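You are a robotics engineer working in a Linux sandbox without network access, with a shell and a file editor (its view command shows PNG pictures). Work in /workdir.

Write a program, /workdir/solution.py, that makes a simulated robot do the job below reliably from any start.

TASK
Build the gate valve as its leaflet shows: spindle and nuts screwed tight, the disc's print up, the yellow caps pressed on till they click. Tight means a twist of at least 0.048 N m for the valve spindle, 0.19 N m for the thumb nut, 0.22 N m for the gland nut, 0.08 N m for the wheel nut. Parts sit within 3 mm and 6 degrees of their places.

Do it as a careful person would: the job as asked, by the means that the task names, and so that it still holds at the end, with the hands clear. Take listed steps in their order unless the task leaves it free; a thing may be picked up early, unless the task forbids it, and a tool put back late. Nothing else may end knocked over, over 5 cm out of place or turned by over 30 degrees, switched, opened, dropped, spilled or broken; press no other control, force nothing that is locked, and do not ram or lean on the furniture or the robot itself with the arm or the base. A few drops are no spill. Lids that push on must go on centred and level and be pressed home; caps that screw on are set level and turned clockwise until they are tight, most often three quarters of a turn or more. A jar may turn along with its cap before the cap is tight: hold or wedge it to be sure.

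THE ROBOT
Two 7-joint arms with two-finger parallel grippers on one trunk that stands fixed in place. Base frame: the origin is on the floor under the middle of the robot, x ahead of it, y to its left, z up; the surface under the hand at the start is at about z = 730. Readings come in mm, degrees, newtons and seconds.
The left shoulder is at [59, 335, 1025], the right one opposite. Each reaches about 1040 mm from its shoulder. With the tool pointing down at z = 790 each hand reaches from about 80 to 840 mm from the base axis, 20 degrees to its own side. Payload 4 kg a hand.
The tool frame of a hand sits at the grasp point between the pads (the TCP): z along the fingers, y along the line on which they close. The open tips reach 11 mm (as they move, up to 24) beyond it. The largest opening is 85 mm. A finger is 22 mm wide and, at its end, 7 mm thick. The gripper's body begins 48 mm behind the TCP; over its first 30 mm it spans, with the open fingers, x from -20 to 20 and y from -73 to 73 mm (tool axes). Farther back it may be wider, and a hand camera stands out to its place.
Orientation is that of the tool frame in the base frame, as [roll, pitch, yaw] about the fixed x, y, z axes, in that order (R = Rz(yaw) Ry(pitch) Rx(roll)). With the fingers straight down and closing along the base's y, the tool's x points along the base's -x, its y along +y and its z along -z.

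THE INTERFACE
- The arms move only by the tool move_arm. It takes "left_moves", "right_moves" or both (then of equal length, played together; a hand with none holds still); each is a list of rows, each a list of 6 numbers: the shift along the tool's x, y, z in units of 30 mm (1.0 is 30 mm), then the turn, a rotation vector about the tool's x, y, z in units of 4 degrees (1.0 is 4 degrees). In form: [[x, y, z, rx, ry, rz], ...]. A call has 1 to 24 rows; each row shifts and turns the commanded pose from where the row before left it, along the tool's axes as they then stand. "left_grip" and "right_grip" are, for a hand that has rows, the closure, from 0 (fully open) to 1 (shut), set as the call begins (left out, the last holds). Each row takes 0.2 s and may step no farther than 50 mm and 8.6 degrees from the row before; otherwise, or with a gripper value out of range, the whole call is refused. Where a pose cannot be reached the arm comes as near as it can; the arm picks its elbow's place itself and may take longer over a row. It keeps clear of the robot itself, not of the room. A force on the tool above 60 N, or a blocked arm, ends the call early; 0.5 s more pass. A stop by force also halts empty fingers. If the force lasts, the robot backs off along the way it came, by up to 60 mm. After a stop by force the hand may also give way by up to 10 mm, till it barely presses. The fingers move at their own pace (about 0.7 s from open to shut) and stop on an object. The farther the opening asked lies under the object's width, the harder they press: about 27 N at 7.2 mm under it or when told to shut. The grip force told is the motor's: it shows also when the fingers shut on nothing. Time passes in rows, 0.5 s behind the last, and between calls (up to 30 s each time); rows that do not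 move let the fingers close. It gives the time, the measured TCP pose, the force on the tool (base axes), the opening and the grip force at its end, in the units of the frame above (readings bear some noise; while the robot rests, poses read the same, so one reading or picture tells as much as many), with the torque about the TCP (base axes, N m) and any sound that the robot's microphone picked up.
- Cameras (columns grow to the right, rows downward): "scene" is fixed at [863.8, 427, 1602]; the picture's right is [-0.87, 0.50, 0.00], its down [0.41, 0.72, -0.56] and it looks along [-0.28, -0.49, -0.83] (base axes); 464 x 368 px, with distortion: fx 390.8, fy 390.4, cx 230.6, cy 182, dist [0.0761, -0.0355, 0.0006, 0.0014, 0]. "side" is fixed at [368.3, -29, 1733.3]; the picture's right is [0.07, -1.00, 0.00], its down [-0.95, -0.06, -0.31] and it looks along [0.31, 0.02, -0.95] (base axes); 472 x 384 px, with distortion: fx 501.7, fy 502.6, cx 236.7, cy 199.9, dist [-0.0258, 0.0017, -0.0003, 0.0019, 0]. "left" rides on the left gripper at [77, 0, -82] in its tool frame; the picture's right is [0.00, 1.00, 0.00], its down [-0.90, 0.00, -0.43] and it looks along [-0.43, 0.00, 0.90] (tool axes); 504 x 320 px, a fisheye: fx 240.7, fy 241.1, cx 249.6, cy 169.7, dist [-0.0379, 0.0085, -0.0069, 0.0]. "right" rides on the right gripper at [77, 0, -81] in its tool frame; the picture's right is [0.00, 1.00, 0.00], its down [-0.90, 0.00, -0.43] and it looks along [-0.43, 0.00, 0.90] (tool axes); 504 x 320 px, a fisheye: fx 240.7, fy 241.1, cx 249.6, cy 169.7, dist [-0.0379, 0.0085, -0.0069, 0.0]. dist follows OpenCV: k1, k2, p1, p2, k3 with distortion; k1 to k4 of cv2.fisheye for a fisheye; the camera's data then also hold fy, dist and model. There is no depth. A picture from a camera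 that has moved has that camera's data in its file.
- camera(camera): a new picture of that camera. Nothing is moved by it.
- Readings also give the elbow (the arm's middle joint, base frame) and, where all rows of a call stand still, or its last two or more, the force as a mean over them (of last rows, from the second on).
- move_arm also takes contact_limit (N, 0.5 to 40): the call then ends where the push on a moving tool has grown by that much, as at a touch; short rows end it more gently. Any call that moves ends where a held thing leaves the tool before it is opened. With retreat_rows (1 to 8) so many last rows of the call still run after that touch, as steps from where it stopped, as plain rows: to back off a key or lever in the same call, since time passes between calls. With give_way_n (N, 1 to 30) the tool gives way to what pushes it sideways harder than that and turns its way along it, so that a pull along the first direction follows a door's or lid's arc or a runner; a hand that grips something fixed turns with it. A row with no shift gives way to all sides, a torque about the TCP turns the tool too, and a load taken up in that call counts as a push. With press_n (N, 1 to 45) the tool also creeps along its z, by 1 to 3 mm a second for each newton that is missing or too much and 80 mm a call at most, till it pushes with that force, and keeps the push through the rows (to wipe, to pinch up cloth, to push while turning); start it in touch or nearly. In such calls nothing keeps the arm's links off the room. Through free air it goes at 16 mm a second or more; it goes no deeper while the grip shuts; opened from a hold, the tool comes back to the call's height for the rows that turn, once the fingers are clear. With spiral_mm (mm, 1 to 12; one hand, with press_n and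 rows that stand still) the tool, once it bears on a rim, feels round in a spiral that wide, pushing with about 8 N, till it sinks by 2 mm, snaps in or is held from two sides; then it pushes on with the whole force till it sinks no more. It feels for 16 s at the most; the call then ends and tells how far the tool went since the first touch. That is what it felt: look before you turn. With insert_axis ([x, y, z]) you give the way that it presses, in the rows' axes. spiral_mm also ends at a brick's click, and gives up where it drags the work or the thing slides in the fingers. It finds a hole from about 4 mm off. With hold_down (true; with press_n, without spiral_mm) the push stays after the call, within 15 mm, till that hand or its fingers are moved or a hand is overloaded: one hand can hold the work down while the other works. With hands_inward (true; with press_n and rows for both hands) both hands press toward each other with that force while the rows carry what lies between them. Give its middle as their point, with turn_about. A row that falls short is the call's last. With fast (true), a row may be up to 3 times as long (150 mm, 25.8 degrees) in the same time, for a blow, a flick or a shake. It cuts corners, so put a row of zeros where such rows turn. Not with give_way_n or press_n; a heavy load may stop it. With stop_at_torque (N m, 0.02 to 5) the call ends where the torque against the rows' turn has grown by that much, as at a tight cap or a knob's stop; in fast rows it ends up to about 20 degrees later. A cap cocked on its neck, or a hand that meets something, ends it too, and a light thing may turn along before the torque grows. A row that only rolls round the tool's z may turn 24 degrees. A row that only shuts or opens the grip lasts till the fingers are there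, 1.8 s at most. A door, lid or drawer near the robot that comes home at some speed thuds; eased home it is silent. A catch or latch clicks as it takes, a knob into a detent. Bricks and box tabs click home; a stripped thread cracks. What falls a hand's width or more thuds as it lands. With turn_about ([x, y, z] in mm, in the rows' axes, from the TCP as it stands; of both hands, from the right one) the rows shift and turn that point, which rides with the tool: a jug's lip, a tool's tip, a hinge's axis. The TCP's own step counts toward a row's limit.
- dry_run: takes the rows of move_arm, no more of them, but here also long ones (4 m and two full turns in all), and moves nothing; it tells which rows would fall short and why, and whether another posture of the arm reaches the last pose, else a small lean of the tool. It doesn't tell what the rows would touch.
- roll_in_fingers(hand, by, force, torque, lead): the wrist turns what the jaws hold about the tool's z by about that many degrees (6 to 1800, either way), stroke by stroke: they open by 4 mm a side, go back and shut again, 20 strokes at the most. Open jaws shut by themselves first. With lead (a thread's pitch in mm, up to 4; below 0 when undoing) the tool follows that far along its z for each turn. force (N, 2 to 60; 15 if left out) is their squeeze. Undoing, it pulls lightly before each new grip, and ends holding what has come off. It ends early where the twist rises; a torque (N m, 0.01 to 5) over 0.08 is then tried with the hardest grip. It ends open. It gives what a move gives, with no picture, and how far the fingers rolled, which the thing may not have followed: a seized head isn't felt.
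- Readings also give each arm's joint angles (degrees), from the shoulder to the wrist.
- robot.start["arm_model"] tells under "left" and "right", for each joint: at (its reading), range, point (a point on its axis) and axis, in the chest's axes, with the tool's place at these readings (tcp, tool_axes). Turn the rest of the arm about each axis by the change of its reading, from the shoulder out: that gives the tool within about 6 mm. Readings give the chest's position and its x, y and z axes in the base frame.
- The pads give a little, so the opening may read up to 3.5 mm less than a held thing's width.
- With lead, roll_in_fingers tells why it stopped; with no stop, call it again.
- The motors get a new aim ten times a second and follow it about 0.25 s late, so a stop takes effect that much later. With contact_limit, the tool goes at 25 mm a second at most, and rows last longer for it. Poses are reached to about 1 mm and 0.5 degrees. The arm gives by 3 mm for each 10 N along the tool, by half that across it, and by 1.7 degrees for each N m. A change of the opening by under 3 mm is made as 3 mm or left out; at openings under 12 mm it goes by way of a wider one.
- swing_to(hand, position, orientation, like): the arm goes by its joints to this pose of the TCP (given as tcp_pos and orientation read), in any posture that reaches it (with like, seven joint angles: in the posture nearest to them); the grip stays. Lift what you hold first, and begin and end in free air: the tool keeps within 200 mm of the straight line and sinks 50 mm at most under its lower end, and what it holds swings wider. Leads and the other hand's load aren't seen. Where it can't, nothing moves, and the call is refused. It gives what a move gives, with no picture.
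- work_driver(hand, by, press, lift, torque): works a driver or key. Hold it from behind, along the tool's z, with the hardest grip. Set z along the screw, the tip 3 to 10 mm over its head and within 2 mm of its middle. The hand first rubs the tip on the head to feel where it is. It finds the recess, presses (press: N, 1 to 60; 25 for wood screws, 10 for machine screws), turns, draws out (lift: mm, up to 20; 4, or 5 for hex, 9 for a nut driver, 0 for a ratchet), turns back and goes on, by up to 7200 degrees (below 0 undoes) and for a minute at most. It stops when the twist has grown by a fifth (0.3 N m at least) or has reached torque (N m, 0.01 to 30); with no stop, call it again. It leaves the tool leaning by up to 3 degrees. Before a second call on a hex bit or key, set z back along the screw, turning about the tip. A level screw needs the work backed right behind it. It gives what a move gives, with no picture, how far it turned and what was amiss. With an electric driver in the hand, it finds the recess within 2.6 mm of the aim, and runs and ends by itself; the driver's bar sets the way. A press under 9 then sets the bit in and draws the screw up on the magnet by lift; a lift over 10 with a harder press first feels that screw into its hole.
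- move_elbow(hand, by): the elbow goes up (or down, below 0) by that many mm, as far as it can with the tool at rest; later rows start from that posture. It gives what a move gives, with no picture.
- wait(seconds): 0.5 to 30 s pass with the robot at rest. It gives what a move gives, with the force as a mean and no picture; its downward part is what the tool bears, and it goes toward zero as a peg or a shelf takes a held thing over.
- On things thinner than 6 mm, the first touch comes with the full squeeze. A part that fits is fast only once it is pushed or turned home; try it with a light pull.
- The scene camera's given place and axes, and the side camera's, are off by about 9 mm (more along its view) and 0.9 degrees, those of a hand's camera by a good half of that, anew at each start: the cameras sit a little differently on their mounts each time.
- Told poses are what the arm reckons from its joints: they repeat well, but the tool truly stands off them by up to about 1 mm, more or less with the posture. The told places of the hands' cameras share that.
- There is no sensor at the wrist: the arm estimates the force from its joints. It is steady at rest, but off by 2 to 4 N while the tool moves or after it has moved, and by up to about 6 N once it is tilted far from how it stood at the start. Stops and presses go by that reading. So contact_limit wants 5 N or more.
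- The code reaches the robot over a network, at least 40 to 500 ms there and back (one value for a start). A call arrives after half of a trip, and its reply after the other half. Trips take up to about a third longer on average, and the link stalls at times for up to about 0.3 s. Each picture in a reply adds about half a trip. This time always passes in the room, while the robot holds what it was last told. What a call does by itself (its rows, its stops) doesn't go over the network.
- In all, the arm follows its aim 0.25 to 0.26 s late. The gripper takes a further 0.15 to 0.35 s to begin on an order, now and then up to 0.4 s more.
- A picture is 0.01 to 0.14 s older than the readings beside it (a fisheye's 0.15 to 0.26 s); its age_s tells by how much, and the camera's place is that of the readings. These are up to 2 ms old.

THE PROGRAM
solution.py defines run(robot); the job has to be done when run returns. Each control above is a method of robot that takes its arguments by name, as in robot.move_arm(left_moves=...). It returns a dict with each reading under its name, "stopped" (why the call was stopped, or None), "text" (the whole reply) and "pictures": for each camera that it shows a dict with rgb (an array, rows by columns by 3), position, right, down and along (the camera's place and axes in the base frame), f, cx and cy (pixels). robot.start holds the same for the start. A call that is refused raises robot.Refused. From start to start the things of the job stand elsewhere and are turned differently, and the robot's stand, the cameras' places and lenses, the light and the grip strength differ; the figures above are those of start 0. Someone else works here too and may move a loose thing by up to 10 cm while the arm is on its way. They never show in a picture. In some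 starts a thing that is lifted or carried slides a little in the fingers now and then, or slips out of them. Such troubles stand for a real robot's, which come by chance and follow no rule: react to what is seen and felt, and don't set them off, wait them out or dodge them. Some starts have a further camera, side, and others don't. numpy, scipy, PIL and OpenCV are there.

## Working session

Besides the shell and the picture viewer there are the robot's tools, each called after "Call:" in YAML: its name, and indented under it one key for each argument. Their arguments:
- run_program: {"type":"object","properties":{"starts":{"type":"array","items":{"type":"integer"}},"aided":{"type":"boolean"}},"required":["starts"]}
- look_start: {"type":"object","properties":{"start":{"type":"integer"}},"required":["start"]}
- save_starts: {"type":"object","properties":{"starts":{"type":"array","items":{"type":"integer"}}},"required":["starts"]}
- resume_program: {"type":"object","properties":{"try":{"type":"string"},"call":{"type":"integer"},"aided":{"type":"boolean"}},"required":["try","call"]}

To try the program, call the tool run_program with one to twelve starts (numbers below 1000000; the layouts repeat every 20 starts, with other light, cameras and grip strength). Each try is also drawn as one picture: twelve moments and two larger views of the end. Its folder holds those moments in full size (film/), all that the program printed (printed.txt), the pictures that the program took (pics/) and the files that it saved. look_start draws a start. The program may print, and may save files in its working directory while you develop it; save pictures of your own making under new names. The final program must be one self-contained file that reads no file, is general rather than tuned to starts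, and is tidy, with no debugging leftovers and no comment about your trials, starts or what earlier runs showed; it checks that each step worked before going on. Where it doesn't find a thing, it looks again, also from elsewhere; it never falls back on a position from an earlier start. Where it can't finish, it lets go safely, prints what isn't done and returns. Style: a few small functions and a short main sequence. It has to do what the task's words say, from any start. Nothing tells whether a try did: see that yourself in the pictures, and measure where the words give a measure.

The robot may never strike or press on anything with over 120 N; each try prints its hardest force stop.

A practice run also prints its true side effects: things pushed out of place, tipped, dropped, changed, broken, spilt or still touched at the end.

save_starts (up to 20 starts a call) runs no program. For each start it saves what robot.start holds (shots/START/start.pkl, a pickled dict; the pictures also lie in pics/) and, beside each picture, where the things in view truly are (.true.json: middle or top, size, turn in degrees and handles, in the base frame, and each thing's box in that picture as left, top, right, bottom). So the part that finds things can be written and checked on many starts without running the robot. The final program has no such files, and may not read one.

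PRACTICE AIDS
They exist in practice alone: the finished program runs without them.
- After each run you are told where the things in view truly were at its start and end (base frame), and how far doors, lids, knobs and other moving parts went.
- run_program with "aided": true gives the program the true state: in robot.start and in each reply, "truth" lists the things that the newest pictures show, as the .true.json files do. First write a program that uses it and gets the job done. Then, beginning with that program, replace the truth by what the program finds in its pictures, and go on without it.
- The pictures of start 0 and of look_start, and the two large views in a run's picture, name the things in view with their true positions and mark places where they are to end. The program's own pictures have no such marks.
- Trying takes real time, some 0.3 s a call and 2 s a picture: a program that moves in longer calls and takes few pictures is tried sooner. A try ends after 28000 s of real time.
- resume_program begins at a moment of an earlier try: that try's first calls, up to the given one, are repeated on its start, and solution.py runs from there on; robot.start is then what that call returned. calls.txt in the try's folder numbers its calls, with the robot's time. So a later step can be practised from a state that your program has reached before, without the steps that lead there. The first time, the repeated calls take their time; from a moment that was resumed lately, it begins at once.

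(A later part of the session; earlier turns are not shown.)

Call:
run_program:
  starts: [44,45,46,47,48,49,50,51,52,53]
  aided: true

```text
start 44: the program ran to its end; ended at 626 s after 208 calls; force stops 0; side effects: none; picture: runs/036_start44/film.png
truly, at the start (base frame, mm): gate wedge middle [742.0, 274.0, 785.0], turned -98.0 degrees; thrust washer middle [729.0, 162.0, 757.0], turned -98.0 degrees; bonnet gasket middle [578.0, 241.0, 758.0], turned -98.0 degrees; valve bonnet middle [590.0, 39.0, 762.0], turned -95.0 degrees; bonnet washer middle [761.0, -268.0, 757.0], turned -100.0 degrees; bonnet washer middle [707.0, -259.0, 757.0], turned -100.0 degrees; packing ring middle [667.0, 284.0, 757.0], turned -98.0 degrees; packing ring middle [660.0, 230.0, 757.0], turned -98.0 degrees; packing ring middle [653.0, 177.0, 757.0], turned -98.0 degrees; packing gland middle [653.0, -249.0, 754.0], turned -100.0 degrees; spare handwheel middle [609.0, -159.0, 734.0], turned -88.0 degrees; wheel disc middle [644.0, -302.0, 757.0], turned -100.0 degrees; valve spindle middle [736.0, 215.0, 807.0], turned -98.0 degrees; thumb nut middle [752.0, -321.0, 755.0], turned -100.0 degrees; stud cap middle [742.0, -375.0, 755.0], turned -100.0 degrees; thumb nut middle [698.0, -312.0, 755.0], turned -100.0 degrees
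truly, at the end (base frame, mm): gate wedge middle [740.0, -20.0, 787.0], turned -91.0 degrees; thrust washer middle [728.0, 162.0, 757.0], turned -98.0 degrees; bonnet gasket middle [578.0, 241.0, 758.0], turned -98.0 degrees; valve bonnet middle [590.0, 39.0, 762.0], turned -95.0 degrees; bonnet washer middle [761.0, -268.0, 757.0], turned -100.0 degrees; bonnet washer middle [707.0, -259.0, 757.0], turned -100.0 degrees; packing ring middle [667.0, 283.0, 757.0], turned -98.0 degrees; packing ring middle [660.0, 230.0, 757.0], turned -98.0 degrees; packing ring middle [653.0, 176.0, 757.0], turned -98.0 degrees; packing gland middle [653.0, -249.0, 754.0], turned -100.0 degrees; spare handwheel middle [609.0, -159.0, 734.0], turned -88.0 degrees; wheel disc middle [644.0, -302.0, 757.0], turned -100.0 degrees; valve spindle middle [738.0, -20.0, 865.0], turned -91.0 degrees; thumb nut middle [752.0, -321.0, 755.0], turned -100.0 degrees; stud cap middle [742.0, -375.0, 755.0], turned -100.0 degrees; thumb nut middle [698.0, -312.0, 755.0], turned -100.0 degrees
#203 Stopped: the spindle does not go down its thread. Not done: spindle, gasket, thrust washer, bonnet, washer 1, washer 2, thumb nut 1, thumb nut 2, cap 1, cap 2, packing ring 1, packing ring 2, packing ring 3, gland, gland nut, handwheel, disc, wheel nut.
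end #208 t626

start 45: the program ran to its end; ended at 674 s after 212 calls; force stops 0; side effects: none; picture: runs/036_start45/film.png
truly, at the start (base frame, mm): gate wedge middle [789.0, 281.0, 785.0], turned -120.0 degrees; thrust washer middle [733.0, 183.0, 757.0], turned -120.0 degrees; bonnet gasket middle [624.0, 314.0, 758.0], turned -120.0 degrees; valve bonnet middle [595.0, 26.0, 762.0], turned -90.0 degrees; bonnet washer middle [789.0, -318.0, 757.0], turned -128.0 degrees; bonnet washer middle [746.0, -284.0, 757.0], turned -128.0 degrees; packing ring middle [723.0, 319.0, 757.0], turned -120.0 degrees; packing ring middle [696.0, 272.0, 757.0], turned -120.0 degrees; packing ring middle [668.0, 225.0, 757.0], turned -120.0 degrees; packing gland middle [702.0, -250.0, 754.0], turned -128.0 degrees; spare handwheel middle [592.0, -112.0, 734.0], turned -62.0 degrees; wheel disc middle [669.0, -293.0, 757.0], turned -128.0 degrees; valve spindle middle [760.0, 229.0, 807.0], turned -120.0 degrees; thumb nut middle [756.0, -361.0, 755.0], turned -128.0 degrees; stud cap middle [722.0, -403.0, 755.0], turned -128.0 degrees; thumb nut middle [712.0, -327.0, 755.0], turned -128.0 degrees
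truly, at the end (base frame, mm): gate wedge middle [740.0, -21.0, 787.0], turned -90.0 degrees; thrust washer middle [733.0, 183.0, 757.0], turned -120.0 degrees; bonnet gasket middle [624.0, 314.0, 758.0], turned -120.0 degrees; valve bonnet middle [595.0, 26.0, 762.0], turned -90.0 degrees; bonnet washer middle [789.0, -318.0, 757.0], turned -128.0 degrees; bonnet washer middle [746.0, -284.0, 757.0], turned -128.0 degrees; packing ring middle [723.0, 318.0, 757.0], turned -120.0 degrees; packing ring middle [696.0, 272.0, 757.0], turned -120.0 degrees; packing ring middle [668.0, 225.0, 757.0], turned -120.0 degrees; packing gland middle [702.0, -250.0, 754.0], turned -128.0 degrees; spare handwheel middle [592.0, -112.0, 734.0], turned -62.0 degrees; wheel disc middle [669.0, -293.0, 757.0], turned -128.0 degrees; valve spindle middle [742.0, -21.0, 865.0], turned -89.0 degrees; thumb nut middle [756.0, -361.0, 755.0], turned -128.0 degrees; stud cap middle [722.0, -403.0, 755.0], turned -128.0 degrees; thumb nut middle [712.0, -327.0, 755.0], turned -128.0 degrees
#207 Stopped: the spindle does not go down its thread. Not done: spindle, gasket, thrust washer, bonnet, washer 1, washer 2, thumb nut 1, thumb nut 2, cap 1, cap 2, packing ring 1, packing ring 2, packing ring 3, gland, gland nut, handwheel, disc, wheel nut.
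end #212 t674

start 46: the program ran to its end; ended at 630 s after 214 calls; force stops 0; side effects: none; picture: runs/036_start46/film.png
truly, at the start (base frame, mm): gate wedge middle [768.0, 299.0, 785.0], turned -99.0 degrees; thrust washer middle [752.0, 187.0, 757.0], turned -99.0 degrees; bonnet gasket middle [603.0, 269.0, 758.0], turned -99.0 degrees; valve bonnet middle [586.0, 14.0, 762.0], turned -79.0 degrees; bonnet washer middle [755.0, -248.0, 757.0], turned -100.0 degrees; bonnet washer middle [701.0, -239.0, 757.0], turned -100.0 degrees; packing ring middle [693.0, 310.0, 757.0], turned -99.0 degrees; packing ring middle [685.0, 257.0, 757.0], turned -99.0 degrees; packing ring middle [677.0, 203.0, 757.0], turned -99.0 degrees; packing gland middle [647.0, -229.0, 754.0], turned -100.0 degrees; spare handwheel middle [619.0, -120.0, 734.0], turned -57.0 degrees; wheel disc middle [637.0, -282.0, 757.0], turned -100.0 degrees; valve spindle middle [760.0, 240.0, 807.0], turned -99.0 degrees; thumb nut middle [746.0, -301.0, 755.0], turned -100.0 degrees; stud cap middle [736.0, -355.0, 755.0], turned -100.0 degrees; thumb nut middle [691.0, -292.0, 755.0], turned -100.0 degrees
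truly, at the end (base frame, mm): gate wedge middle [740.0, -20.0, 787.0], turned -92.0 degrees; thrust washer middle [752.0, 187.0, 757.0], turned -99.0 degrees; bonnet gasket middle [603.0, 269.0, 758.0], turned -99.0 degrees; valve bonnet middle [586.0, 14.0, 762.0], turned -79.0 degrees; bonnet washer middle [755.0, -248.0, 757.0], turned -100.0 degrees; bonnet washer middle [701.0, -239.0, 757.0], turned -100.0 degrees; packing ring middle [693.0, 310.0, 757.0], turned -99.0 degrees; packing ring middle [685.0, 257.0, 757.0], turned -99.0 degrees; packing ring middle [677.0, 203.0, 757.0], turned -99.0 degrees; packing gland middle [647.0, -229.0, 754.0], turned -100.0 degrees; spare handwheel middle [619.0, -120.0, 734.0], turned -57.0 degrees; wheel disc middle [637.0, -282.0, 757.0], turned -100.0 degrees; valve spindle middle [739.0, -20.0, 865.0], turned -92.0 degrees; thumb nut middle [746.0, -301.0, 755.0], turned -100.0 degrees; stud cap middle [736.0, -355.0, 755.0], turned -100.0 degrees; thumb nut middle [691.0, -292.0, 755.0], turned -100.0 degrees
#209 Stopped: the spindle does not go down its thread. Not done: spindle, gasket, thrust washer, bonnet, washer 1, washer 2, thumb nut 1, thumb nut 2, cap 1, cap 2, packing ring 1, packing ring 2, packing ring 3, gland, gland nut, handwheel, disc, wheel nut.
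end #214 t630

start 47: the program ran to its end; ended at 731 s after 220 calls; force stops 0; side effects: none; picture: runs/036_start47/film.png
truly, at the start (base frame, mm): gate wedge middle [727.0, 290.0, 785.0], turned -89.0 degrees; thrust washer middle [731.0, 177.0, 757.0], turned -89.0 degrees; bonnet gasket middle [570.0, 232.0, 758.0], turned -89.0 degrees; valve bonnet middle [568.0, 44.0, 762.0], turned -78.0 degrees; bonnet washer middle [755.0, -301.0, 757.0], turned -125.0 degrees; bonnet washer middle [710.0, -270.0, 757.0], turned -125.0 degrees; packing ring middle [652.0, 288.0, 757.0], turned -89.0 degrees; packing ring middle [653.0, 234.0, 757.0], turned -89.0 degrees; packing ring middle [654.0, 180.0, 757.0], turned -89.0 degrees; packing gland middle [665.0, -238.0, 754.0], turned -125.0 degrees; spare handwheel middle [575.0, -90.0, 734.0], turned -100.0 degrees; wheel disc middle [634.0, -283.0, 757.0], turned -125.0 degrees; valve spindle middle [730.0, 230.0, 807.0], turned -89.0 degrees; thumb nut middle [724.0, -346.0, 755.0], turned -125.0 degrees; stud cap middle [694.0, -390.0, 755.0], turned -125.0 degrees; thumb nut middle [679.0, -314.0, 755.0], turned -125.0 degrees
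truly, at the end (base frame, mm): gate wedge middle [740.0, -20.0, 787.0], turned -92.0 degrees; thrust washer middle [731.0, 177.0, 757.0], turned -89.0 degrees; bonnet gasket middle [570.0, 232.0, 758.0], turned -89.0 degrees; valve bonnet middle [568.0, 44.0, 762.0], turned -78.0 degrees; bonnet washer middle [755.0, -301.0, 757.0], turned -125.0 degrees; bonnet washer middle [710.0, -270.0, 757.0], turned -125.0 degrees; packing ring middle [652.0, 288.0, 757.0], turned -89.0 degrees; packing ring middle [653.0, 234.0, 757.0], turned -89.0 degrees; packing ring middle [654.0, 180.0, 757.0], turned -89.0 degrees; packing gland middle [665.0, -238.0, 754.0], turned -125.0 degrees; spare handwheel middle [575.0, -90.0, 734.0], turned -100.0 degrees; wheel disc middle [634.0, -283.0, 757.0], turned -125.0 degrees; valve spindle middle [740.0, -19.0, 865.0], turned -91.0 degrees; thumb nut middle [724.0, -346.0, 755.0], turned -125.0 degrees; stud cap middle [694.0, -390.0, 755.0], turned -125.0 degrees; thumb nut middle [679.0, -314.0, 755.0], turned -125.0 degrees
#215 Stopped: the spindle does not go down its thread. Not done: spindle, gasket, thrust washer, bonnet, washer 1, washer 2, thumb nut 1, thumb nut 2, cap 1, cap 2, packing ring 1, packing ring 2, packing ring 3, gland, gland nut, handwheel, disc, wheel nut.
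end #220 t730

start 48: the program ran to its end; ended at 698 s after 210 calls; force stops 0; side effects: none; picture: runs/036_start48/film.png
truly, at the start (base frame, mm): gate wedge middle [738.0, 317.0, 785.0], turned -76.0 degrees; thrust washer middle [768.0, 208.0, 757.0], turned -76.0 degrees; bonnet gasket middle [598.0, 225.0, 758.0], turned -76.0 degrees; valve bonnet middle [567.0, 19.0, 762.0], turned -92.0 degrees; bonnet washer middle [761.0, -239.0, 757.0], turned -97.0 degrees; bonnet washer middle [706.0, -233.0, 757.0], turned -97.0 degrees; packing ring middle [665.0, 298.0, 757.0], turned -76.0 degrees; packing ring middle [679.0, 245.0, 757.0], turned -76.0 degrees; packing ring middle [692.0, 193.0, 757.0], turned -76.0 degrees; packing gland middle [652.0, -226.0, 754.0], turned -97.0 degrees; spare handwheel middle [566.0, -112.0, 734.0], turned -74.0 degrees; wheel disc middle [645.0, -280.0, 757.0], turned -97.0 degrees; valve spindle middle [754.0, 260.0, 807.0], turned -76.0 degrees; thumb nut middle [755.0, -293.0, 755.0], turned -97.0 degrees; stud cap middle [748.0, -346.0, 755.0], turned -97.0 degrees; thumb nut middle [700.0, -286.0, 755.0], turned -97.0 degrees
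truly, at the end (base frame, mm): gate wedge middle [740.0, -20.0, 787.0], turned -90.0 degrees; thrust washer middle [768.0, 208.0, 757.0], turned -76.0 degrees; bonnet gasket middle [598.0, 225.0, 758.0], turned -76.0 degrees; valve bonnet middle [567.0, 19.0, 762.0], turned -92.0 degrees; bonnet washer middle [761.0, -239.0, 757.0], turned -97.0 degrees; bonnet washer middle [706.0, -233.0, 757.0], turned -97.0 degrees; packing ring middle [665.0, 298.0, 757.0], turned -76.0 degrees; packing ring middle [679.0, 245.0, 757.0], turned -76.0 degrees; packing ring middle [692.0, 193.0, 757.0], turned -76.0 degrees; packing gland middle [652.0, -226.0, 754.0], turned -97.0 degrees; spare handwheel middle [566.0, -112.0, 734.0], turned -74.0 degrees; wheel disc middle [645.0, -280.0, 757.0], turned -97.0 degrees; valve spindle middle [743.0, -20.0, 865.0], turned -90.0 degrees; thumb nut middle [755.0, -293.0, 755.0], turned -97.0 degrees; stud cap middle [748.0, -346.0, 755.0], turned -97.0 degrees; thumb nut middle [700.0, -286.0, 755.0], turned -97.0 degrees
#205 Stopped: the spindle does not go down its thread. Not done: spindle, gasket, thrust washer, bonnet, washer 1, washer 2, thumb nut 1, thumb nut 2, cap 1, cap 2, packing ring 1, packing ring 2, packing ring 3, gland, gland nut, handwheel, disc, wheel nut.
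end #210 t698

start 49: the program ran to its end; ended at 657 s after 220 calls; force stops 0; side effects: none; picture: runs/036_start49/film.png
truly, at the start (base frame, mm): gate wedge middle [771.0, 298.0, 785.0], turned -86.0 degrees; thrust washer middle [780.0, 185.0, 757.0], turned -86.0 degrees; bonnet gasket middle [616.0, 231.0, 758.0], turned -86.0 degrees; valve bonnet middle [572.0, 24.0, 762.0], turned -59.0 degrees; bonnet washer middle [761.0, -217.0, 757.0], turned -98.0 degrees; bonnet washer middle [706.0, -209.0, 757.0], turned -98.0 degrees; packing ring middle [695.0, 291.0, 757.0], turned -86.0 degrees; packing ring middle [699.0, 237.0, 757.0], turned -86.0 degrees; packing ring middle [703.0, 183.0, 757.0], turned -86.0 degrees; packing gland middle [652.0, -201.0, 754.0], turned -98.0 degrees; spare handwheel middle [610.0, -112.0, 734.0], turned -73.0 degrees; wheel disc middle [644.0, -255.0, 757.0], turned -98.0 degrees; valve spindle middle [776.0, 238.0, 807.0], turned -86.0 degrees; thumb nut middle [753.0, -271.0, 755.0], turned -98.0 degrees; stud cap middle [745.0, -324.0, 755.0], turned -98.0 degrees; thumb nut middle [698.0, -263.0, 755.0], turned -98.0 degrees
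truly, at the end (base frame, mm): gate wedge middle [740.0, -20.0, 787.0], turned -92.0 degrees; thrust washer middle [780.0, 185.0, 757.0], turned -86.0 degrees; bonnet gasket middle [616.0, 231.0, 758.0], turned -86.0 degrees; valve bonnet middle [572.0, 24.0, 762.0], turned -59.0 degrees; bonnet washer middle [761.0, -217.0, 757.0], turned -98.0 degrees; bonnet washer middle [706.0, -209.0, 757.0], turned -98.0 degrees; packing ring middle [695.0, 291.0, 757.0], turned -86.0 degrees; packing ring middle [699.0, 237.0, 757.0], turned -86.0 degrees; packing ring middle [703.0, 183.0, 757.0], turned -86.0 degrees; packing gland middle [652.0, -201.0, 754.0], turned -98.0 degrees; spare handwheel middle [610.0, -112.0, 734.0], turned -73.0 degrees; wheel disc middle [644.0, -255.0, 757.0], turned -98.0 degrees; valve spindle middle [739.0, -20.0, 865.0], turned -92.0 degrees; thumb nut middle [753.0, -271.0, 755.0], turned -98.0 degrees; stud cap middle [745.0, -324.0, 755.0], turned -98.0 degrees; thumb nut middle [698.0, -263.0, 755.0], turned -98.0 degrees
#215 Stopped: the spindle does not go down its thread. Not done: spindle, gasket, thrust washer, bonnet, washer 1, washer 2, thumb nut 1, thumb nut 2, cap 1, cap 2, packing ring 1, packing ring 2, packing ring 3, gland, gland nut, handwheel, disc, wheel nut.
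end #220 t657

start 50: the program ran to its end; ended at 690 s after 216 calls; force stops 0; side effects: none; picture: runs/036_start50/film.png
truly, at the start (base frame, mm): gate wedge middle [743.0, 337.0, 785.0], turned -73.0 degrees; thrust washer middle [777.0, 229.0, 757.0], turned -73.0 degrees; bonnet gasket middle [607.0, 238.0, 758.0], turned -73.0 degrees; valve bonnet middle [569.0, 50.0, 762.0], turned -77.0 degrees; bonnet washer middle [721.0, -216.0, 757.0], turned -86.0 degrees; bonnet washer middle [666.0, -220.0, 757.0], turned -86.0 degrees; packing ring middle [671.0, 314.0, 757.0], turned -73.0 degrees; packing ring middle [686.0, 262.0, 757.0], turned -73.0 degrees; packing ring middle [702.0, 210.0, 757.0], turned -73.0 degrees; packing gland middle [611.0, -224.0, 754.0], turned -86.0 degrees; spare handwheel middle [577.0, -82.0, 734.0], turned -62.0 degrees; wheel disc middle [615.0, -278.0, 757.0], turned -86.0 degrees; valve spindle middle [761.0, 279.0, 807.0], turned -73.0 degrees; thumb nut middle [725.0, -270.0, 755.0], turned -86.0 degrees; stud cap middle [729.0, -323.0, 755.0], turned -86.0 degrees; thumb nut middle [670.0, -274.0, 755.0], turned -86.0 degrees
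truly, at the end (base frame, mm): gate wedge middle [740.0, -20.0, 787.0], turned -90.0 degrees; thrust washer middle [777.0, 229.0, 757.0], turned -73.0 degrees; bonnet gasket middle [607.0, 238.0, 758.0], turned -73.0 degrees; valve bonnet middle [569.0, 50.0, 762.0], turned -77.0 degrees; bonnet washer middle [721.0, -216.0, 757.0], turned -86.0 degrees; bonnet washer middle [666.0, -220.0, 757.0], turned -86.0 degrees; packing ring middle [671.0, 314.0, 757.0], turned -73.0 degrees; packing ring middle [686.0, 262.0, 757.0], turned -73.0 degrees; packing ring middle [702.0, 210.0, 757.0], turned -73.0 degrees; packing gland middle [611.0, -224.0, 754.0], turned -86.0 degrees; spare handwheel middle [577.0, -82.0, 734.0], turned -62.0 degrees; wheel disc middle [615.0, -278.0, 757.0], turned -86.0 degrees; valve spindle middle [739.0, -20.0, 865.0], turned -90.0 degrees; thumb nut middle [725.0, -270.0, 755.0], turned -86.0 degrees; stud cap middle [729.0, -323.0, 755.0], turned -86.0 degrees; thumb nut middle [670.0, -274.0, 755.0], turned -86.0 degrees
#211 Stopped: the spindle does not go down its thread. Not done: spindle, gasket, thrust washer, bonnet, washer 1, washer 2, thumb nut 1, thumb nut 2, cap 1, cap 2, packing ring 1, packing ring 2, packing ring 3, gland, gland nut, handwheel, disc, wheel nut.
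end #216 t690

start 51: the program ran to its end; ended at 681 s after 218 calls; force stops 0; side effects: none; picture: runs/036_start51/film.png
truly, at the start (base frame, mm): gate wedge middle [764.0, 317.0, 785.0], turned -94.0 degrees; thrust washer middle [757.0, 205.0, 757.0], turned -94.0 degrees; bonnet gasket middle [602.0, 275.0, 758.0], turned -94.0 degrees; valve bonnet middle [620.0, 39.0, 762.0], turned -84.0 degrees; bonnet washer middle [754.0, -204.0, 757.0], turned -90.0 degrees; bonnet washer middle [699.0, -205.0, 757.0], turned -90.0 degrees; packing ring middle [689.0, 322.0, 757.0], turned -94.0 degrees; packing ring middle [685.0, 269.0, 757.0], turned -94.0 degrees; packing ring middle [681.0, 215.0, 757.0], turned -94.0 degrees; packing gland middle [644.0, -205.0, 754.0], turned -90.0 degrees; spare handwheel middle [558.0, -119.0, 734.0], turned -85.0 degrees; wheel disc middle [645.0, -259.0, 757.0], turned -90.0 degrees; valve spindle middle [761.0, 258.0, 807.0], turned -94.0 degrees; thumb nut middle [755.0, -258.0, 755.0], turned -90.0 degrees; stud cap middle [755.0, -312.0, 755.0], turned -90.0 degrees; thumb nut middle [700.0, -259.0, 755.0], turned -90.0 degrees
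truly, at the end (base frame, mm): gate wedge middle [740.0, -20.0, 787.0], turned -91.0 degrees; thrust washer middle [757.0, 205.0, 757.0], turned -94.0 degrees; bonnet gasket middle [602.0, 275.0, 758.0], turned -94.0 degrees; valve bonnet middle [620.0, 39.0, 762.0], turned -84.0 degrees; bonnet washer middle [754.0, -204.0, 757.0], turned -90.0 degrees; bonnet washer middle [699.0, -205.0, 757.0], turned -90.0 degrees; packing ring middle [689.0, 322.0, 757.0], turned -94.0 degrees; packing ring middle [685.0, 269.0, 757.0], turned -94.0 degrees; packing ring middle [681.0, 215.0, 757.0], turned -94.0 degrees; packing gland middle [644.0, -205.0, 754.0], turned -90.0 degrees; spare handwheel middle [558.0, -119.0, 734.0], turned -85.0 degrees; wheel disc middle [645.0, -259.0, 757.0], turned -90.0 degrees; valve spindle middle [739.0, -20.0, 865.0], turned -91.0 degrees; thumb nut middle [755.0, -258.0, 755.0], turned -90.0 degrees; stud cap middle [755.0, -312.0, 755.0], turned -90.0 degrees; thumb nut middle [700.0, -259.0, 755.0], turned -90.0 degrees
#213 Stopped: the spindle does not go down its thread. Not done: spindle, gasket, thrust washer, bonnet, washer 1, washer 2, thumb nut 1, thumb nut 2, cap 1, cap 2, packing ring 1, packing ring 2, packing ring 3, gland, gland nut, handwheel, disc, wheel nut.
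end #218 t681

start 52: the program ran to its end; ended at 643 s after 214 calls; force stops 0; side effects: none; picture: runs/036_start52/film.png
truly, at the start (base frame, mm): gate wedge middle [716.0, 305.0, 785.0], turned -89.0 degrees; thrust washer middle [719.0, 192.0, 757.0], turned -89.0 degrees; bonnet gasket middle [558.0, 249.0, 758.0], turned -89.0 degrees; valve bonnet middle [589.0, 64.0, 762.0], turned -105.0 degrees; bonnet washer middle [761.0, -246.0, 757.0], turned -97.0 degrees; bonnet washer middle [706.0, -240.0, 757.0], turned -97.0 degrees; packing ring middle [640.0, 304.0, 757.0], turned -89.0 degrees; packing ring middle [641.0, 250.0, 757.0], turned -89.0 degrees; packing ring middle [642.0, 196.0, 757.0], turned -89.0 degrees; packing gland middle [652.0, -234.0, 754.0], turned -97.0 degrees; spare handwheel middle [597.0, -69.0, 734.0], turned -88.0 degrees; wheel disc middle [645.0, -287.0, 757.0], turned -97.0 degrees; valve spindle middle [718.0, 245.0, 807.0], turned -89.0 degrees; thumb nut middle [755.0, -300.0, 755.0], turned -97.0 degrees; stud cap middle [748.0, -354.0, 755.0], turned -97.0 degrees; thumb nut middle [700.0, -294.0, 755.0], turned -97.0 degrees
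truly, at the end (base frame, mm): gate wedge middle [740.0, -20.0, 787.0], turned -92.0 degrees; thrust washer middle [719.0, 192.0, 757.0], turned -89.0 degrees; bonnet gasket middle [558.0, 249.0, 758.0], turned -89.0 degrees; valve bonnet middle [589.0, 64.0, 762.0], turned -105.0 degrees; bonnet washer middle [761.0, -246.0, 757.0], turned -97.0 degrees; bonnet washer middle [706.0, -240.0, 757.0], turned -97.0 degrees; packing ring middle [640.0, 304.0, 757.0], turned -89.0 degrees; packing ring middle [641.0, 250.0, 757.0], turned -89.0 degrees; packing ring middle [641.0, 196.0, 757.0], turned -89.0 degrees; packing gland middle [652.0, -234.0, 754.0], turned -97.0 degrees; spare handwheel middle [597.0, -69.0, 734.0], turned -88.0 degrees; wheel disc middle [645.0, -287.0, 757.0], turned -97.0 degrees; valve spindle middle [741.0, -20.0, 865.0], turned -92.0 degrees; thumb nut middle [755.0, -300.0, 755.0], turned -97.0 degrees; stud cap middle [748.0, -354.0, 755.0], turned -97.0 degrees; thumb nut middle [700.0, -294.0, 755.0], turned -97.0 degrees
#209 Stopped: the spindle does not go down its thread. Not done: spindle, gasket, thrust washer, bonnet, washer 1, washer 2, thumb nut 1, thumb nut 2, cap 1, cap 2, packing ring 1, packing ring 2, packing ring 3, gland, gland nut, handwheel, disc, wheel nut.
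end #214 t643

start 53: the program ran to its end; ended at 626 s after 210 calls; force stops 0; side effects: none; picture: runs/036_start53/film.png
truly, at the start (base frame, mm): gate wedge middle [745.0, 282.0, 785.0], turned -84.0 degrees; thrust washer middle [759.0, 170.0, 757.0], turned -84.0 degrees; bonnet gasket middle [594.0, 209.0, 758.0], turned -84.0 degrees; valve bonnet middle [624.0, 26.0, 762.0], turned -82.0 degrees; bonnet washer middle [777.0, -239.0, 757.0], turned -89.0 degrees; bonnet washer middle [722.0, -239.0, 757.0], turned -89.0 degrees; packing ring middle [670.0, 272.0, 757.0], turned -84.0 degrees; packing ring middle [676.0, 219.0, 757.0], turned -84.0 degrees; packing ring middle [682.0, 165.0, 757.0], turned -84.0 degrees; packing gland middle [667.0, -240.0, 754.0], turned -89.0 degrees; spare handwheel middle [604.0, -123.0, 734.0], turned -54.0 degrees; wheel disc middle [668.0, -294.0, 757.0], turned -89.0 degrees; valve spindle middle [753.0, 222.0, 807.0], turned -84.0 degrees; thumb nut middle [778.0, -293.0, 755.0], turned -89.0 degrees; stud cap middle [778.0, -347.0, 755.0], turned -89.0 degrees; thumb nut middle [723.0, -293.0, 755.0], turned -89.0 degrees
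truly, at the end (base frame, mm): gate wedge middle [740.0, -20.0, 787.0], turned -92.0 degrees; thrust washer middle [759.0, 170.0, 757.0], turned -83.0 degrees; bonnet gasket middle [594.0, 209.0, 758.0], turned -83.0 degrees; valve bonnet middle [624.0, 26.0, 762.0], turned -82.0 degrees; bonnet washer middle [777.0, -239.0, 757.0], turned -89.0 degrees; bonnet washer middle [722.0, -239.0, 757.0], turned -89.0 degrees; packing ring middle [670.0, 272.0, 757.0], turned -83.0 degrees; packing ring middle [676.0, 219.0, 757.0], turned -83.0 degrees; packing ring middle [682.0, 165.0, 757.0], turned -83.0 degrees; packing gland middle [667.0, -240.0, 754.0], turned -89.0 degrees; spare handwheel middle [604.0, -123.0, 734.0], turned -54.0 degrees; wheel disc middle [668.0, -294.0, 757.0], turned -89.0 degrees; valve spindle middle [740.0, -19.0, 865.0], turned -91.0 degrees; thumb nut middle [778.0, -293.0, 755.0], turned -89.0 degrees; stud cap middle [778.0, -347.0, 755.0], turned -89.0 degrees; thumb nut middle [723.0, -293.0, 755.0], turned -89.0 degrees
#205 Stopped: the spindle does not go down its thread. Not done: spindle, gasket, thrust washer, bonnet, washer 1, washer 2, thumb nut 1, thumb nut 2, cap 1, cap 2, packing ring 1, packing ring 2, packing ring 3, gland, gland nut, handwheel, disc, wheel nut.
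end #210 t626
```

```bash
cd /workdir && for r in 44 45 46 47 48 49 50 51 52 53; do echo == $r; grep -E "touch|descend|ease" runs/036_start$r/trace.txt | cut -c1-100 | tail -n +3; done | head -70; sed -n '86,98p;128,140p' runs/036_start44/log.txt | cut -c1-200
```

```text
== 44
#86 t154 lower descend z818.5 (-0.5) xy[-0.44  0.05] F[-0.6 -1.9 -1. ]
#87 t156 lower descend z814.0 (+2.0) xy[ 0.85 -0.06] F[-1.1 -1.1  2.7]
#131 t338 lower touch z840.6 (+9.9) xy[-2.23 -0.43] F[-1.  -0.9 -0.6]
#132 t339 touch +6.6 
#169 t490 lower touch z838.6 (+7.8) xy[-0.93  0.96] F[ 0.9 -0.9 -1.7]
#170 t490 touch +4.6 
#201 t613 lower touch z839.4 (+8.7) xy[-1.97 -0.02] F[-0.1 -1.  -0.6]
#202 t614 touch +5.4 
== 45
#86 t167 lower descend z819.4 (+0.4) xy[-0.04  0.52] F[ 0.4  1.  -0.9]
#87 t169 lower descend z815.5 (+3.5) xy[0.65 0.19] F[1.7 2.6 5.5]
#131 t356 lower touch z840.3 (+9.6) xy[-1.63  0.87] F[3.3 0.1 1.5]
#132 t358 touch +6.3 
#169 t513 lower touch z840.0 (+9.3) xy[-2.17 -0.51] F[2.  1.1 1.1]
#170 t514 touch +6.0 
#205 t660 lower touch z837.9 (+7.1) xy[-0.48  1.98] F[0.1 1.9 1.7]
#206 t661 touch +3.9 
== 46
#86 t145 lower descend z818.6 (-0.4) xy[-0.52 -0.01] F[-0.3  1.   1.1]
#87 t147 lower descend z814.3 (+2.3) xy[0.13 0.29] F[-1.2  1.7  2.4]
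#131 t322 lower touch z841.1 (+10.4) xy[-1.87  0.83] F[-2.1 -2.   1.4]
#132 t323 touch +7.1 
#171 t483 lower touch z840.1 (+9.3) xy[-1.01  0.17] F[-0.3 -0.4  1.3]
#172 t484 touch +6.1 
#207 t620 lower touch z837.5 (+6.8) xy[-1.43 -0.1 ] F[-1.4 -1.7  1.4]
#208 t621 touch +3.5 
== 47
#86 t169 lower descend z819.5 (+0.5) xy[ 0.25 -0.82] F[0.2 2.7 2.8]
#87 t171 lower descend z813.7 (+1.7) xy[ 0.74 -0.53] F[1.1 2.5 5.1]
#131 t373 lower touch z841.3 (+10.6) xy[-1.62 -0.27] F[0.9 2.7 3.2]
#132 t374 touch +7.3 
#173 t550 lower touch z841.2 (+10.4) xy[-1.02  0.53] F[1.  2.4 2.7]
#174 t550 touch +7.2 
#213 t719 lower touch z839.4 (+8.7) xy[-0.69 -0.09] F[1.5 2.2 2.9]
#214 t720 touch +5.4 
== 48
#86 t179 lower descend z818.9 (-0.1) xy[0.59 0.19] F[-2.2 -1.2  0.5]
#87 t181 lower descend z814.4 (+2.4) xy[0.09 0.58] F[-3.  -0.9  4.3]
#131 t378 lower touch z840.7 (+10.0) xy[-1.92  0.68] F[-2.5 -1.6  2.5]
#132 t379 touch +6.7 
#169 t543 lower touch z839.3 (+8.5) xy[-1.4   0.52] F[-2.1  0.1  3.3]
#170 t544 touch +5.3 
#203 t686 lower touch z839.5 (+8.8) xy[-0.28  0.76] F[-1.9 -1.7  2.1]
#204 t687 touch +5.5 
== 49
#86 t139 lower descend z818.4 (-0.6) xy[-0.62 -0.32] F[ 0.8 -0.7  0.2]
#87 t141 lower descend z814.0 (+2.0) xy[ 0.11 -0.05] F[-0.5 -2.3  3.5]
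#131 t320 lower touch z841.7 (+11.0) xy[-1.27  1.18] F[-0.7 -3.1  0.4]
#132 t321 touch +7.7 
#173 t487 lower touch z841.0 (+10.2) xy[-0.14 -0.47] F[-0.9 -1.8  0.4]
#174 t488 touch +7.0 
#213 t646 lower touch z840.8 (+10.1) xy[-1.29  1.04] F[-0.1 -2.   0.8]
#214 t647 touch +6.8 
== 50
#86 t167 lower descend z819.5 (+0.5) xy[0.26 0.25] F[-0.3  0.1 -0.9]
#87 t169 lower descend z814.1 (+2.1) xy[0.57 0.54] F[-0.8  0.   2.4]
#131 t356 lower touch z841.7 (+11.0) xy[-1.5  0.9] F[ 1.2 -1.  -1.8]
#132 t356 touch +7.7 
#173 t531 lower touch z839.7 (+9.0) xy[0.17 0.54] F[ 0.9 -1.3  0.1]
#174 t532 touch +5.7 
#209 t678 lower touch z839.8 (+9.1) xy[-1.64  1.21] F[ 0.9  0.2 -1.2]
#210 t679 touch +5.8 
== 51
#86 t157 lower descend z818.6 (-0.4) xy[ 0.3  -0.13] F[ 1.2 -1.6  0.4]
#87 t159 lower descend z814.0 (+2.0) xy[0.88 0.12] F[0.1 0.6 3.4]
#131 t342 lower touch z841.5 (+10.8) xy[-1.45  0.77] F[ 0.5 -2.4  0.7]
#132 t344 touch +7.5 
#173 t514 lower touch z840.7 (+10.0) xy[-0.88  0.8 ] F[ 0.6 -2.5  0.7]
#174 t515 touch +6.7 
86 t154.2 move_arm left 8 {'contact_limit': 9} p 728.7 -16.9 922.6 o -179.9 -37.9 -24.9 F -0.6 -1.9 -1.0 T 0.36 0.10 0.32 w 10.0 g 34.0 q 36 44 14 77 -19 22 11
87 t155.8 move_arm left 5 {'contact_limit': 9} p 729.7 -17.2 918.1 o -179.7 -38.0 -25.0 F -1.1 -1.1 2.7 T 0.38 0.11 0.26 w 10.0 g 33.7 q 36 45 14 77 -19 22 11
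88 t158.1 move_arm left 7 {} p 736.3 -11.6 918.1 o -179.9 -37.8 -80.1 F 0.8 1.5 -1.3 T 0.15 -0.02 0.06 w 10.0 g 33.6 q 6 60 -24 46 -15 59 71
89 t159.4 move_arm left 1 {'left_grip': 0.74} p 735.6 -12.8 917.6 o 179.8 -38.1 -80.0 F 0.9 -0.1 -1.3 T -0.06 0.19 0.01 w 22.0 g 0.2 q 5 61 -24 46 -15 59 71
90 t162.8 move_arm left 13 {} p 732.4 -23.5 917.9 o 179.9 -38.3 24.9 F 1.0 -0.6 0.9 T 0.16 0.41 0.07 w 22.0 g 0.1 q 59 65 56 49 -18 59 -55
91 t163.7 move_arm left 1 {} p 732.5 -23.4 917.7 o 179.9 -38.2 24.8 F 1.1 -0.6 0.9 T 0.15 0.43 0.08 w 22.0 g 0.0 q 59 65 56 49 -18 59 -55
92 t164.5 move_arm left 1 {} p 732.5 -23.3 917.8 o -179.9 -37.5 24.8 F 1.4 -0.2 0.9 T 0.16 0.41 0.12 w 22.0 g 0.1 q 58 65 55 48 -18 60 -55
93 t169.0 move_arm left 17 {'left_grip': 1.0} p 738.5 -12.4 917.5 o 179.7 -38.1 -79.9 F -0.6 -0.7 1.2 T 0.14 0.03 0.02 w 9.6 g 34.0 q 4 62 -28 45 -11 60 70
94 t173.6 move_arm left 17 {'left_grip': 0.78} p 732.0 -23.1 917.5 o 179.8 -38.0 25.1 F -1.0 0.0 -0.8 T 0.20 -0.02 0.00 w 18.9 g 0.1 q 58 64 53 49 -15 58 -56
95 t178.5 move_arm left 17 {'left_grip': 1.0} p 738.3 -11.9 917.0 o 179.9 -38.3 -80.0 F 0.7 -2.0 1.4 T 0.16 0.15 -0.07 w 10.0 g 33.7 q 4 62 -29 46 -10 59 70
96 t183.0 move_arm left 17 {'left_grip': 0.78} p 732.0 -22.6 916.4 o 179.8 -38.0 25.3 F 0.8 -0.3 -0.6 T 0.22 0.29 0.13 w 18.9 g 0.0 q 58 64 54 49 -16 59 -56
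97 t187.5 move_arm left 17 {'left_grip': 1.0} p 737.5 -12.2 916.7 o -179.9 -38.1 -80.0 F -0.9 -0.6 0.5 T -0.14 0.11 -0.02 w 10.0 g 33.8 q 4 61 -28 46 -12 59 70
98 t192.1 move_arm left 17 {'left_grip': 0.78} p 731.7 -23.1 917.2 o 179.7 -37.9 25.1 F -0.1 0.3 -0.6 T 0.23 0.21 -0.07 w 18.9 g 0.1 q 58 64 53 49 -16 58 -56
128 t331.3 move_arm left 17 {'left_grip': 0.78} p 730.2 -23.1 921.2 o -180.0 -37.9 24.9 F -0.4 -0.2 0.1 T 0.14 0.20 0.12 w 18.9 g 0.0 q 58 64 54 49 -16 59 -56
129 t333.3 move_arm left 7 {} p 730.2 -18.0 883.5 o 180.0 -38.0 -27.7 F -1.5 -1.0 -0.8 T 0.06 0.07 0.18 w 18.9 g 0.0 q 30 47 6 78 -14 17 12
130 t334.6 move_arm left 1 {'left_grip': 0.85} p 731.1 -17.3 883.6 o 179.8 -37.9 -27.6 F -1.0 -1.4 -0.7 T 0.19 0.11 0.19 w 12.7 g 0.0 q 30 47 6 78 -14 17 12
131 t338.5 move_arm left 16 {'contact_limit': 9} p 731.5 -17.5 866.7 o 179.8 -37.9 -27.6 F -1.0 -0.9 -0.6 T 0.13 0.03 0.18 w 12.7 g 0.0 q 30 49 5 79 -14 15 13
132 t339.3 move_arm left 1 {} p 729.3 -17.3 889.4 o 179.8 -37.9 -27.6 F -0.8 0.1 -1.3 T 0.07 -0.01 0.05 w 12.7 g 0.3 q 30 47 6 78 -14 18 12
133 t340.6 move_arm left 1 {'left_grip': 0.78} p 729.4 -17.4 889.4 o 179.8 -37.9 -27.6 F -0.9 -0.1 -1.1 T 0.07 -0.02 0.04 w 18.9 g 0.1 q 30 47 6 78 -14 18 12
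134 t342.6 move_arm left 7 {} p 731.0 -22.8 900.4 o 179.8 -37.9 25.3 F 0.5 0.2 -1.1 T 0.14 0.16 0.07 w 18.9 g 0.2 q 59 66 56 50 -19 57 -55
135 t343.9 move_arm left 3 {} p 730.1 -23.4 926.6 o 179.8 -37.8 25.2 F 0.2 0.1 0.1 T 0.27 0.29 0.03 w 19.2 g 0.0 q 58 64 56 48 -18 60 -55
136 t344.8 move_arm left 1 {} p 733.6 -22.9 916.3 o 179.8 -37.9 25.1 F -0.4 -0.7 -0.4 T 0.28 0.17 0.11 w 18.9 g 0.0 q 58 65 56 48 -19 59 -55
137 t349.4 move_arm left 17 {'left_grip': 1.0} p 738.7 -12.7 916.8 o 179.8 -38.2 -80.0 F -0.6 -2.2 0.3 T -0.18 -0.08 0.20 w 9.6 g 34.3 q 5 62 -27 45 -12 60 70
138 t353.9 move_arm left 17 {'left_grip': 0.78} p 733.1 -21.9 916.4 o 180.0 -38.0 25.1 F 0.8 -0.6 -0.5 T 0.24 0.25 0.16 w 18.9 g 0.1 q 58 65 54 48 -16 59 -56
139 t358.4 move_arm left 17 {'left_grip': 1.0} p 738.3 -12.4 916.2 o -179.6 -37.9 -80.2 F -1.3 1.7 1.8 T -0.43 0.01 0.19 w 9.6 g 33.4 q 4 62 -30 46 -9 58 69
140 t363.2 move_arm left 17 {'left_grip': 0.78} p 732.9 -22.5 914.9 o -179.8 -37.9 24.8 F 1.3 -0.2 -0.3 T 0.24 0.26 0.02 w 18.9 g 0.1 q 58 65 54 48 -16 59 -56
```

```bash
cd /workdir && sed -n '93,96p' runs/036_start44/calls.txt | cut -c1-600; ls -la runs/036_start44 | grep -v ' [tv][0-9]'; for r in 44 49; do sed -n '92,128p' runs/036_start$r/log.txt | awk '{for(i=1;i<=NF;i++) if($i=="p") printf "%s %s %s | ",$(i+1),$(i+2),$(i+3); if(NR%2==1) print ""}'; done
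```

```text
93 169.0 s move_arm
94 173.6 s move_arm
95 178.5 s move_arm
96 183.0 s move_arm
total 9256
drwxr-xr-x  4 agent agent    4096 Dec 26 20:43 .
drwxr-xr-x 62 agent agent    4096 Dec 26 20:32 ..
-rw-r--r--  1 agent agent    4172 Jan  1  1970 calls.txt
-rw-r--r--  1 agent agent   63933 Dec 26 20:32 ck00.pkl
-rw-r--r--  1 agent agent   64388 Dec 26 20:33 ck01.pkl
drwxr-xr-x  2 agent agent    4096 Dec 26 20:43 film
-rw-r--r--  1 agent agent 1361640 Jan  1  1970 film.png
-rw-r--r--  1 agent agent   29298 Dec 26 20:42 log.txt
drwxr-xr-x  2 agent agent    4096 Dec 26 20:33 pics
-rw-r--r--  1 agent agent     273 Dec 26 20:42 printed.txt
-rw-r--r--  1 agent agent      99 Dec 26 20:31 solution.py
-rw-r--r--  1 agent agent   41183 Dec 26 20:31 src.py
-rw-r--r--  1 agent agent    1899 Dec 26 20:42 trace.txt
732.5 -23.3 917.8 | 
738.5 -12.4 917.5 | 732.0 -23.1 917.5 | 
738.3 -11.9 917.0 | 732.0 -22.6 916.4 | 
737.5 -12.2 916.7 | 731.7 -23.1 917.2 | 
737.5 -12.1 916.8 | 732.0 -22.4 916.4 | 
737.6 -11.5 916.0 | 731.8 -23.0 915.9 | 
737.3 -11.2 916.2 | 731.8 -22.4 916.5 | 
737.2 -11.2 915.6 | 731.4 -22.3 916.3 | 
737.6 -11.8 915.4 | 731.3 -22.6 914.6 | 
737.8 -11.0 915.5 | 731.1 -22.7 915.3 | 
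737.5 -12.0 915.0 | 730.8 -22.6 915.0 | 
736.7 -10.2 915.0 | 730.7 -23.2 914.9 | 
736.8 -10.5 914.6 | 730.6 -22.3 914.4 | 
736.4 -11.2 914.5 | 730.5 -22.8 914.8 | 
737.2 -11.1 915.2 | 730.0 -22.8 914.1 | 
736.0 -11.1 914.9 | 730.1 -23.1 915.2 | 
736.9 -11.3 916.0 | 730.5 -22.6 917.7 | 
736.8 -11.3 917.3 | 730.4 -22.8 919.4 | 
736.6 -11.7 919.4 | 730.2 -23.1 921.2 | 
733.3 -23.3 917.4 | 
738.7 -12.1 916.4 | 732.1 -22.9 917.2 | 
738.3 -11.5 916.3 | 732.7 -22.8 918.3 | 
738.3 -11.5 917.6 | 732.9 -23.2 917.1 | 
738.4 -11.6 915.9 | 731.8 -23.1 916.0 | 
738.4 -11.1 915.2 | 732.0 -22.1 916.9 | 
738.4 -11.2 914.9 | 731.7 -21.8 916.2 | 
738.3 -10.9 915.3 | 731.9 -22.6 916.4 | 
738.2 -11.1 915.0 | 732.0 -21.9 915.6 | 
737.2 -11.1 914.8 | 731.4 -22.3 915.3 | 
737.6 -10.6 914.3 | 731.7 -22.6 914.8 | 
737.1 -11.6 914.2 | 731.3 -22.2 915.1 | 
737.2 -11.2 914.0 | 731.5 -21.4 915.5 | 
736.8 -10.6 914.1 | 731.2 -22.3 914.7 | 
736.6 -11.0 914.7 | 731.0 -22.1 914.5 | 
737.1 -10.5 914.9 | 730.7 -22.0 916.1 | 
736.7 -10.9 916.2 | 730.8 -22.3 917.2 | 
736.9 -10.8 917.9 | 730.7 -22.2 918.9 | 
737.0 -10.8 919.4 | 730.6 -22.0 921.2 | 
```

```bash
cd /workdir && for r in 44 49; do sed -n '113,128p' runs/036_start$r/log.txt | cut -d' ' -f1,6-26; done; sed -n '112,127p' runs/035_start26/log.txt | cut -d' ' -f1,6-26
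```

```text
113 {'left_grip': 1.0} p 736.7 -10.2 915.0 o -179.9 -38.0 -80.2 F 1.3 -0.3 1.8 T 0.29 -0.04 -0.13 w 10.0 g
114 {'left_grip': 0.78} p 730.7 -23.2 914.9 o 179.8 -37.9 25.2 F 0.7 0.5 0.0 T 0.15 0.38 0.04 w 18.9 g
115 {'left_grip': 1.0} p 736.8 -10.5 914.6 o -180.0 -38.0 -80.2 F 0.2 1.8 0.0 T -0.21 -0.11 0.00 w 9.6 g
116 {'left_grip': 0.78} p 730.6 -22.3 914.4 o 179.9 -37.9 25.1 F -0.1 -1.3 -0.9 T 0.30 0.31 0.19 w 19.2 g
117 {'left_grip': 1.0} p 736.4 -11.2 914.5 o 180.0 -38.1 -80.0 F 0.7 -1.3 1.5 T 0.04 -0.22 0.10 w 10.0 g
118 {'left_grip': 0.78} p 730.5 -22.8 914.8 o -180.0 -37.8 24.9 F -0.8 -0.3 -0.4 T 0.22 0.13 0.02 w 18.9 g
119 {'left_grip': 1.0} p 737.2 -11.1 915.2 o 179.9 -38.2 -79.7 F 0.8 -0.7 1.6 T 0.09 0.03 0.14 w 9.6 g
120 {'left_grip': 0.78} p 730.0 -22.8 914.1 o 179.7 -37.8 25.2 F -0.2 -0.9 0.1 T 0.34 0.29 0.15 w 18.9 g
121 {'left_grip': 1.0} p 736.0 -11.1 914.9 o 179.8 -37.8 -79.7 F 0.8 1.0 -0.1 T 0.01 -0.08 0.16 w 10.0 g
122 {'left_grip': 0.78} p 730.1 -23.1 915.2 o -179.9 -37.7 24.8 F -0.1 -0.5 -0.5 T 0.30 0.19 0.00 w 18.9 g
123 {'left_grip': 1.0} p 736.9 -11.3 916.0 o 179.7 -38.0 -79.5 F 0.7 0.0 -1.4 T -0.11 0.15 0.12 w 10.0 g
124 {'left_grip': 0.78} p 730.5 -22.6 917.7 o 179.7 -38.0 25.1 F 0.7 -0.5 -0.1 T 0.23 0.31 0.02 w 18.9 g
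125 {'left_grip': 1.0} p 736.8 -11.3 917.3 o 179.8 -38.2 -79.6 F -0.6 0.4 -0.7 T 0.02 -0.01 0.12 w 10.0 g
126 {'left_grip': 0.78} p 730.4 -22.8 919.4 o 179.8 -37.8 24.9 F 0.6 -0.8 0.6 T 0.25 0.35 0.07 w 18.9 g
127 {'left_grip': 1.0} p 736.6 -11.7 919.4 o 179.6 -37.9 -79.6 F 0.4 -0.4 -1.5 T -0.04 0.08 0.00 w 10.0 g
128 {'left_grip': 0.78} p 730.2 -23.1 921.2 o -180.0 -37.9 24.9 F -0.4 -0.2 0.1 T 0.14 0.20 0.12 w 18.9 g
113 {'left_grip': 1.0} p 737.1 -11.6 914.2 o -179.9 -38.0 -80.3 F -2.1 -1.0 0.3 T 0.22 0.09 0.25 w 9.9 g
114 {'left_grip': 0.78} p 731.3 -22.2 915.1 o -180.0 -37.9 24.9 F 0.9 -1.9 0.8 T 0.11 0.38 0.14 w 18.9 g
115 {'left_grip': 1.0} p 737.2 -11.2 914.0 o -179.9 -37.7 -80.4 F -0.4 0.0 -0.3 T 0.03 0.04 0.07 w 9.9 g
116 {'left_grip': 0.78} p 731.5 -21.4 915.5 o 180.0 -37.9 24.9 F -0.4 -0.9 -0.6 T 0.04 0.14 0.01 w 18.9 g
117 {'left_grip': 1.0} p 736.8 -10.6 914.1 o -179.9 -38.0 -80.1 F -0.6 -1.6 1.6 T 0.43 0.04 0.12 w 9.9 g
118 {'left_grip': 0.78} p 731.2 -22.3 914.7 o -180.0 -37.9 24.9 F 0.5 -1.8 0.5 T 0.33 0.27 0.16 w 18.9 g
119 {'left_grip': 1.0} p 736.6 -11.0 914.7 o -179.6 -37.9 -80.1 F -1.2 -1.1 1.7 T 0.15 0.05 0.23 w 9.7 g
120 {'left_grip': 0.78} p 731.0 -22.1 914.5 o 179.9 -37.9 25.0 F 0.1 -2.0 2.1 T 0.06 0.45 0.25 w 18.9 g
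121 {'left_grip': 1.0} p 737.1 -10.5 914.9 o 179.8 -37.8 -79.6 F -1.8 -0.5 -0.5 T 0.17 -0.06 0.31 w 9.9 g
122 {'left_grip': 0.78} p 730.7 -22.0 916.1 o 179.7 -38.0 25.4 F -0.3 -1.4 0.6 T 0.09 0.26 -0.14 w 18.9 g
123 {'left_grip': 1.0} p 736.7 -10.9 916.2 o 180.0 -37.8 -79.9 F -1.1 -1.7 0.4 T 0.43 -0.05 0.36 w 9.9 g
124 {'left_grip': 0.78} p 730.8 -22.3 917.2 o 179.9 -37.9 25.1 F 1.8 -2.5 0.5 T 0.26 0.42 0.14 w 18.9 g
125 {'left_grip': 1.0} p 736.9 -10.8 917.9 o -179.8 -38.0 -80.0 F -1.4 -1.4 -3.1 T -0.10 -0.05 0.28 w 9.7 g
126 {'left_grip': 0.78} p 730.7 -22.2 918.9 o 180.0 -38.1 24.7 F 0.9 -2.1 0.5 T 0.05 0.35 0.15 w 18.9 g
127 {'left_grip': 1.0} p 737.0 -10.8 919.4 o 180.0 -37.8 -79.8 F -1.8 -1.6 -0.2 T 0.36 -0.13 0.29 w 9.9 g
128 {'left_grip': 0.78} p 730.6 -22.0 921.2 o 179.9 -38.2 24.9 F 0.6 -3.2 0.8 T 0.26 0.40 0.32 w 18.9 g
112 {'left_grip': 1.0} p 738.8 -13.3 909.2 o 179.8 -38.2 -79.9 F -1.1 -1.4 0.3 T -0.03 -0.16 -0.16 w 10.1 g
113 {'left_grip': 0.78} p 734.3 -22.0 910.0 o -179.9 -38.3 24.8 F 2.0 -0.2 -1.3 T 0.04 0.02 0.20 w 18.8 g
114 {'left_grip': 1.0} p 739.4 -11.7 909.2 o -179.8 -37.8 -80.1 F -1.6 -1.8 -0.4 T 0.11 -0.15 -0.22 w 10.1 g
115 {'left_grip': 0.78} p 734.0 -24.0 909.2 o 179.8 -38.2 25.0 F 0.1 -0.5 0.8 T 0.17 -0.05 0.08 w 18.8 g
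116 {'left_grip': 1.0} p 739.8 -12.9 909.6 o -179.8 -38.3 -80.0 F -2.8 -0.5 2.2 T 0.22 -0.30 0.07 w 9.5 g
117 {'left_grip': 0.78} p 732.9 -23.2 907.8 o -179.7 -38.2 24.9 F -1.0 -0.6 1.8 T 0.20 -0.13 -0.03 w 18.8 g
118 {'left_grip': 1.0} p 739.4 -12.3 908.7 o 180.0 -37.4 -79.6 F -1.3 1.4 -0.1 T 0.25 -0.30 0.01 w 9.5 g
119 {'left_grip': 0.78} p 733.1 -24.5 909.0 o 179.5 -38.0 25.1 F -0.6 1.1 0.8 T -0.15 -0.09 -0.06 w 18.8 g
120 {'left_grip': 1.0} p 738.6 -13.4 909.9 o -180.0 -38.5 -80.1 F -1.0 -0.3 -1.6 T 0.37 -0.24 -0.05 w 9.5 g
121 {'left_grip': 0.78} p 733.7 -23.8 910.3 o 180.0 -37.9 25.1 F -0.7 0.2 0.5 T 0.00 -0.13 -0.04 w 18.8 g
122 {'left_grip': 1.0} p 739.7 -12.9 910.3 o 179.8 -37.7 -79.7 F -2.1 -0.8 -2.0 T 0.26 -0.35 0.05 w 9.5 g
123 {'left_grip': 0.78} p 733.9 -23.1 909.7 o 179.5 -38.0 25.2 F 1.2 0.5 1.0 T 0.14 0.14 0.03 w 18.8 g
124 {'left_grip': 1.0} p 739.1 -13.1 909.9 o -179.7 -38.1 -80.0 F -1.7 0.2 -0.5 T 0.15 -0.26 -0.02 w 9.5 g
125 {'left_grip': 0.78} p 733.5 -24.3 909.8 o 179.9 -37.9 24.6 F -1.2 -0.9 -0.2 T 0.29 -0.19 0.11 w 18.8 g
126 {} p 734.9 -17.4 872.5 o 180.0 -38.1 -27.7 F 0.4 0.5 1.1 T 0.15 -0.15 -0.13 w 18.8 g 0.0
127 {'left_grip': 0.85} p 734.6 -17.9 872.0 o 179.8 -38.0 -27.7 F 0.1 0.4 1.7 T 0.10 -0.10 -0.09 w 12.9 g
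```

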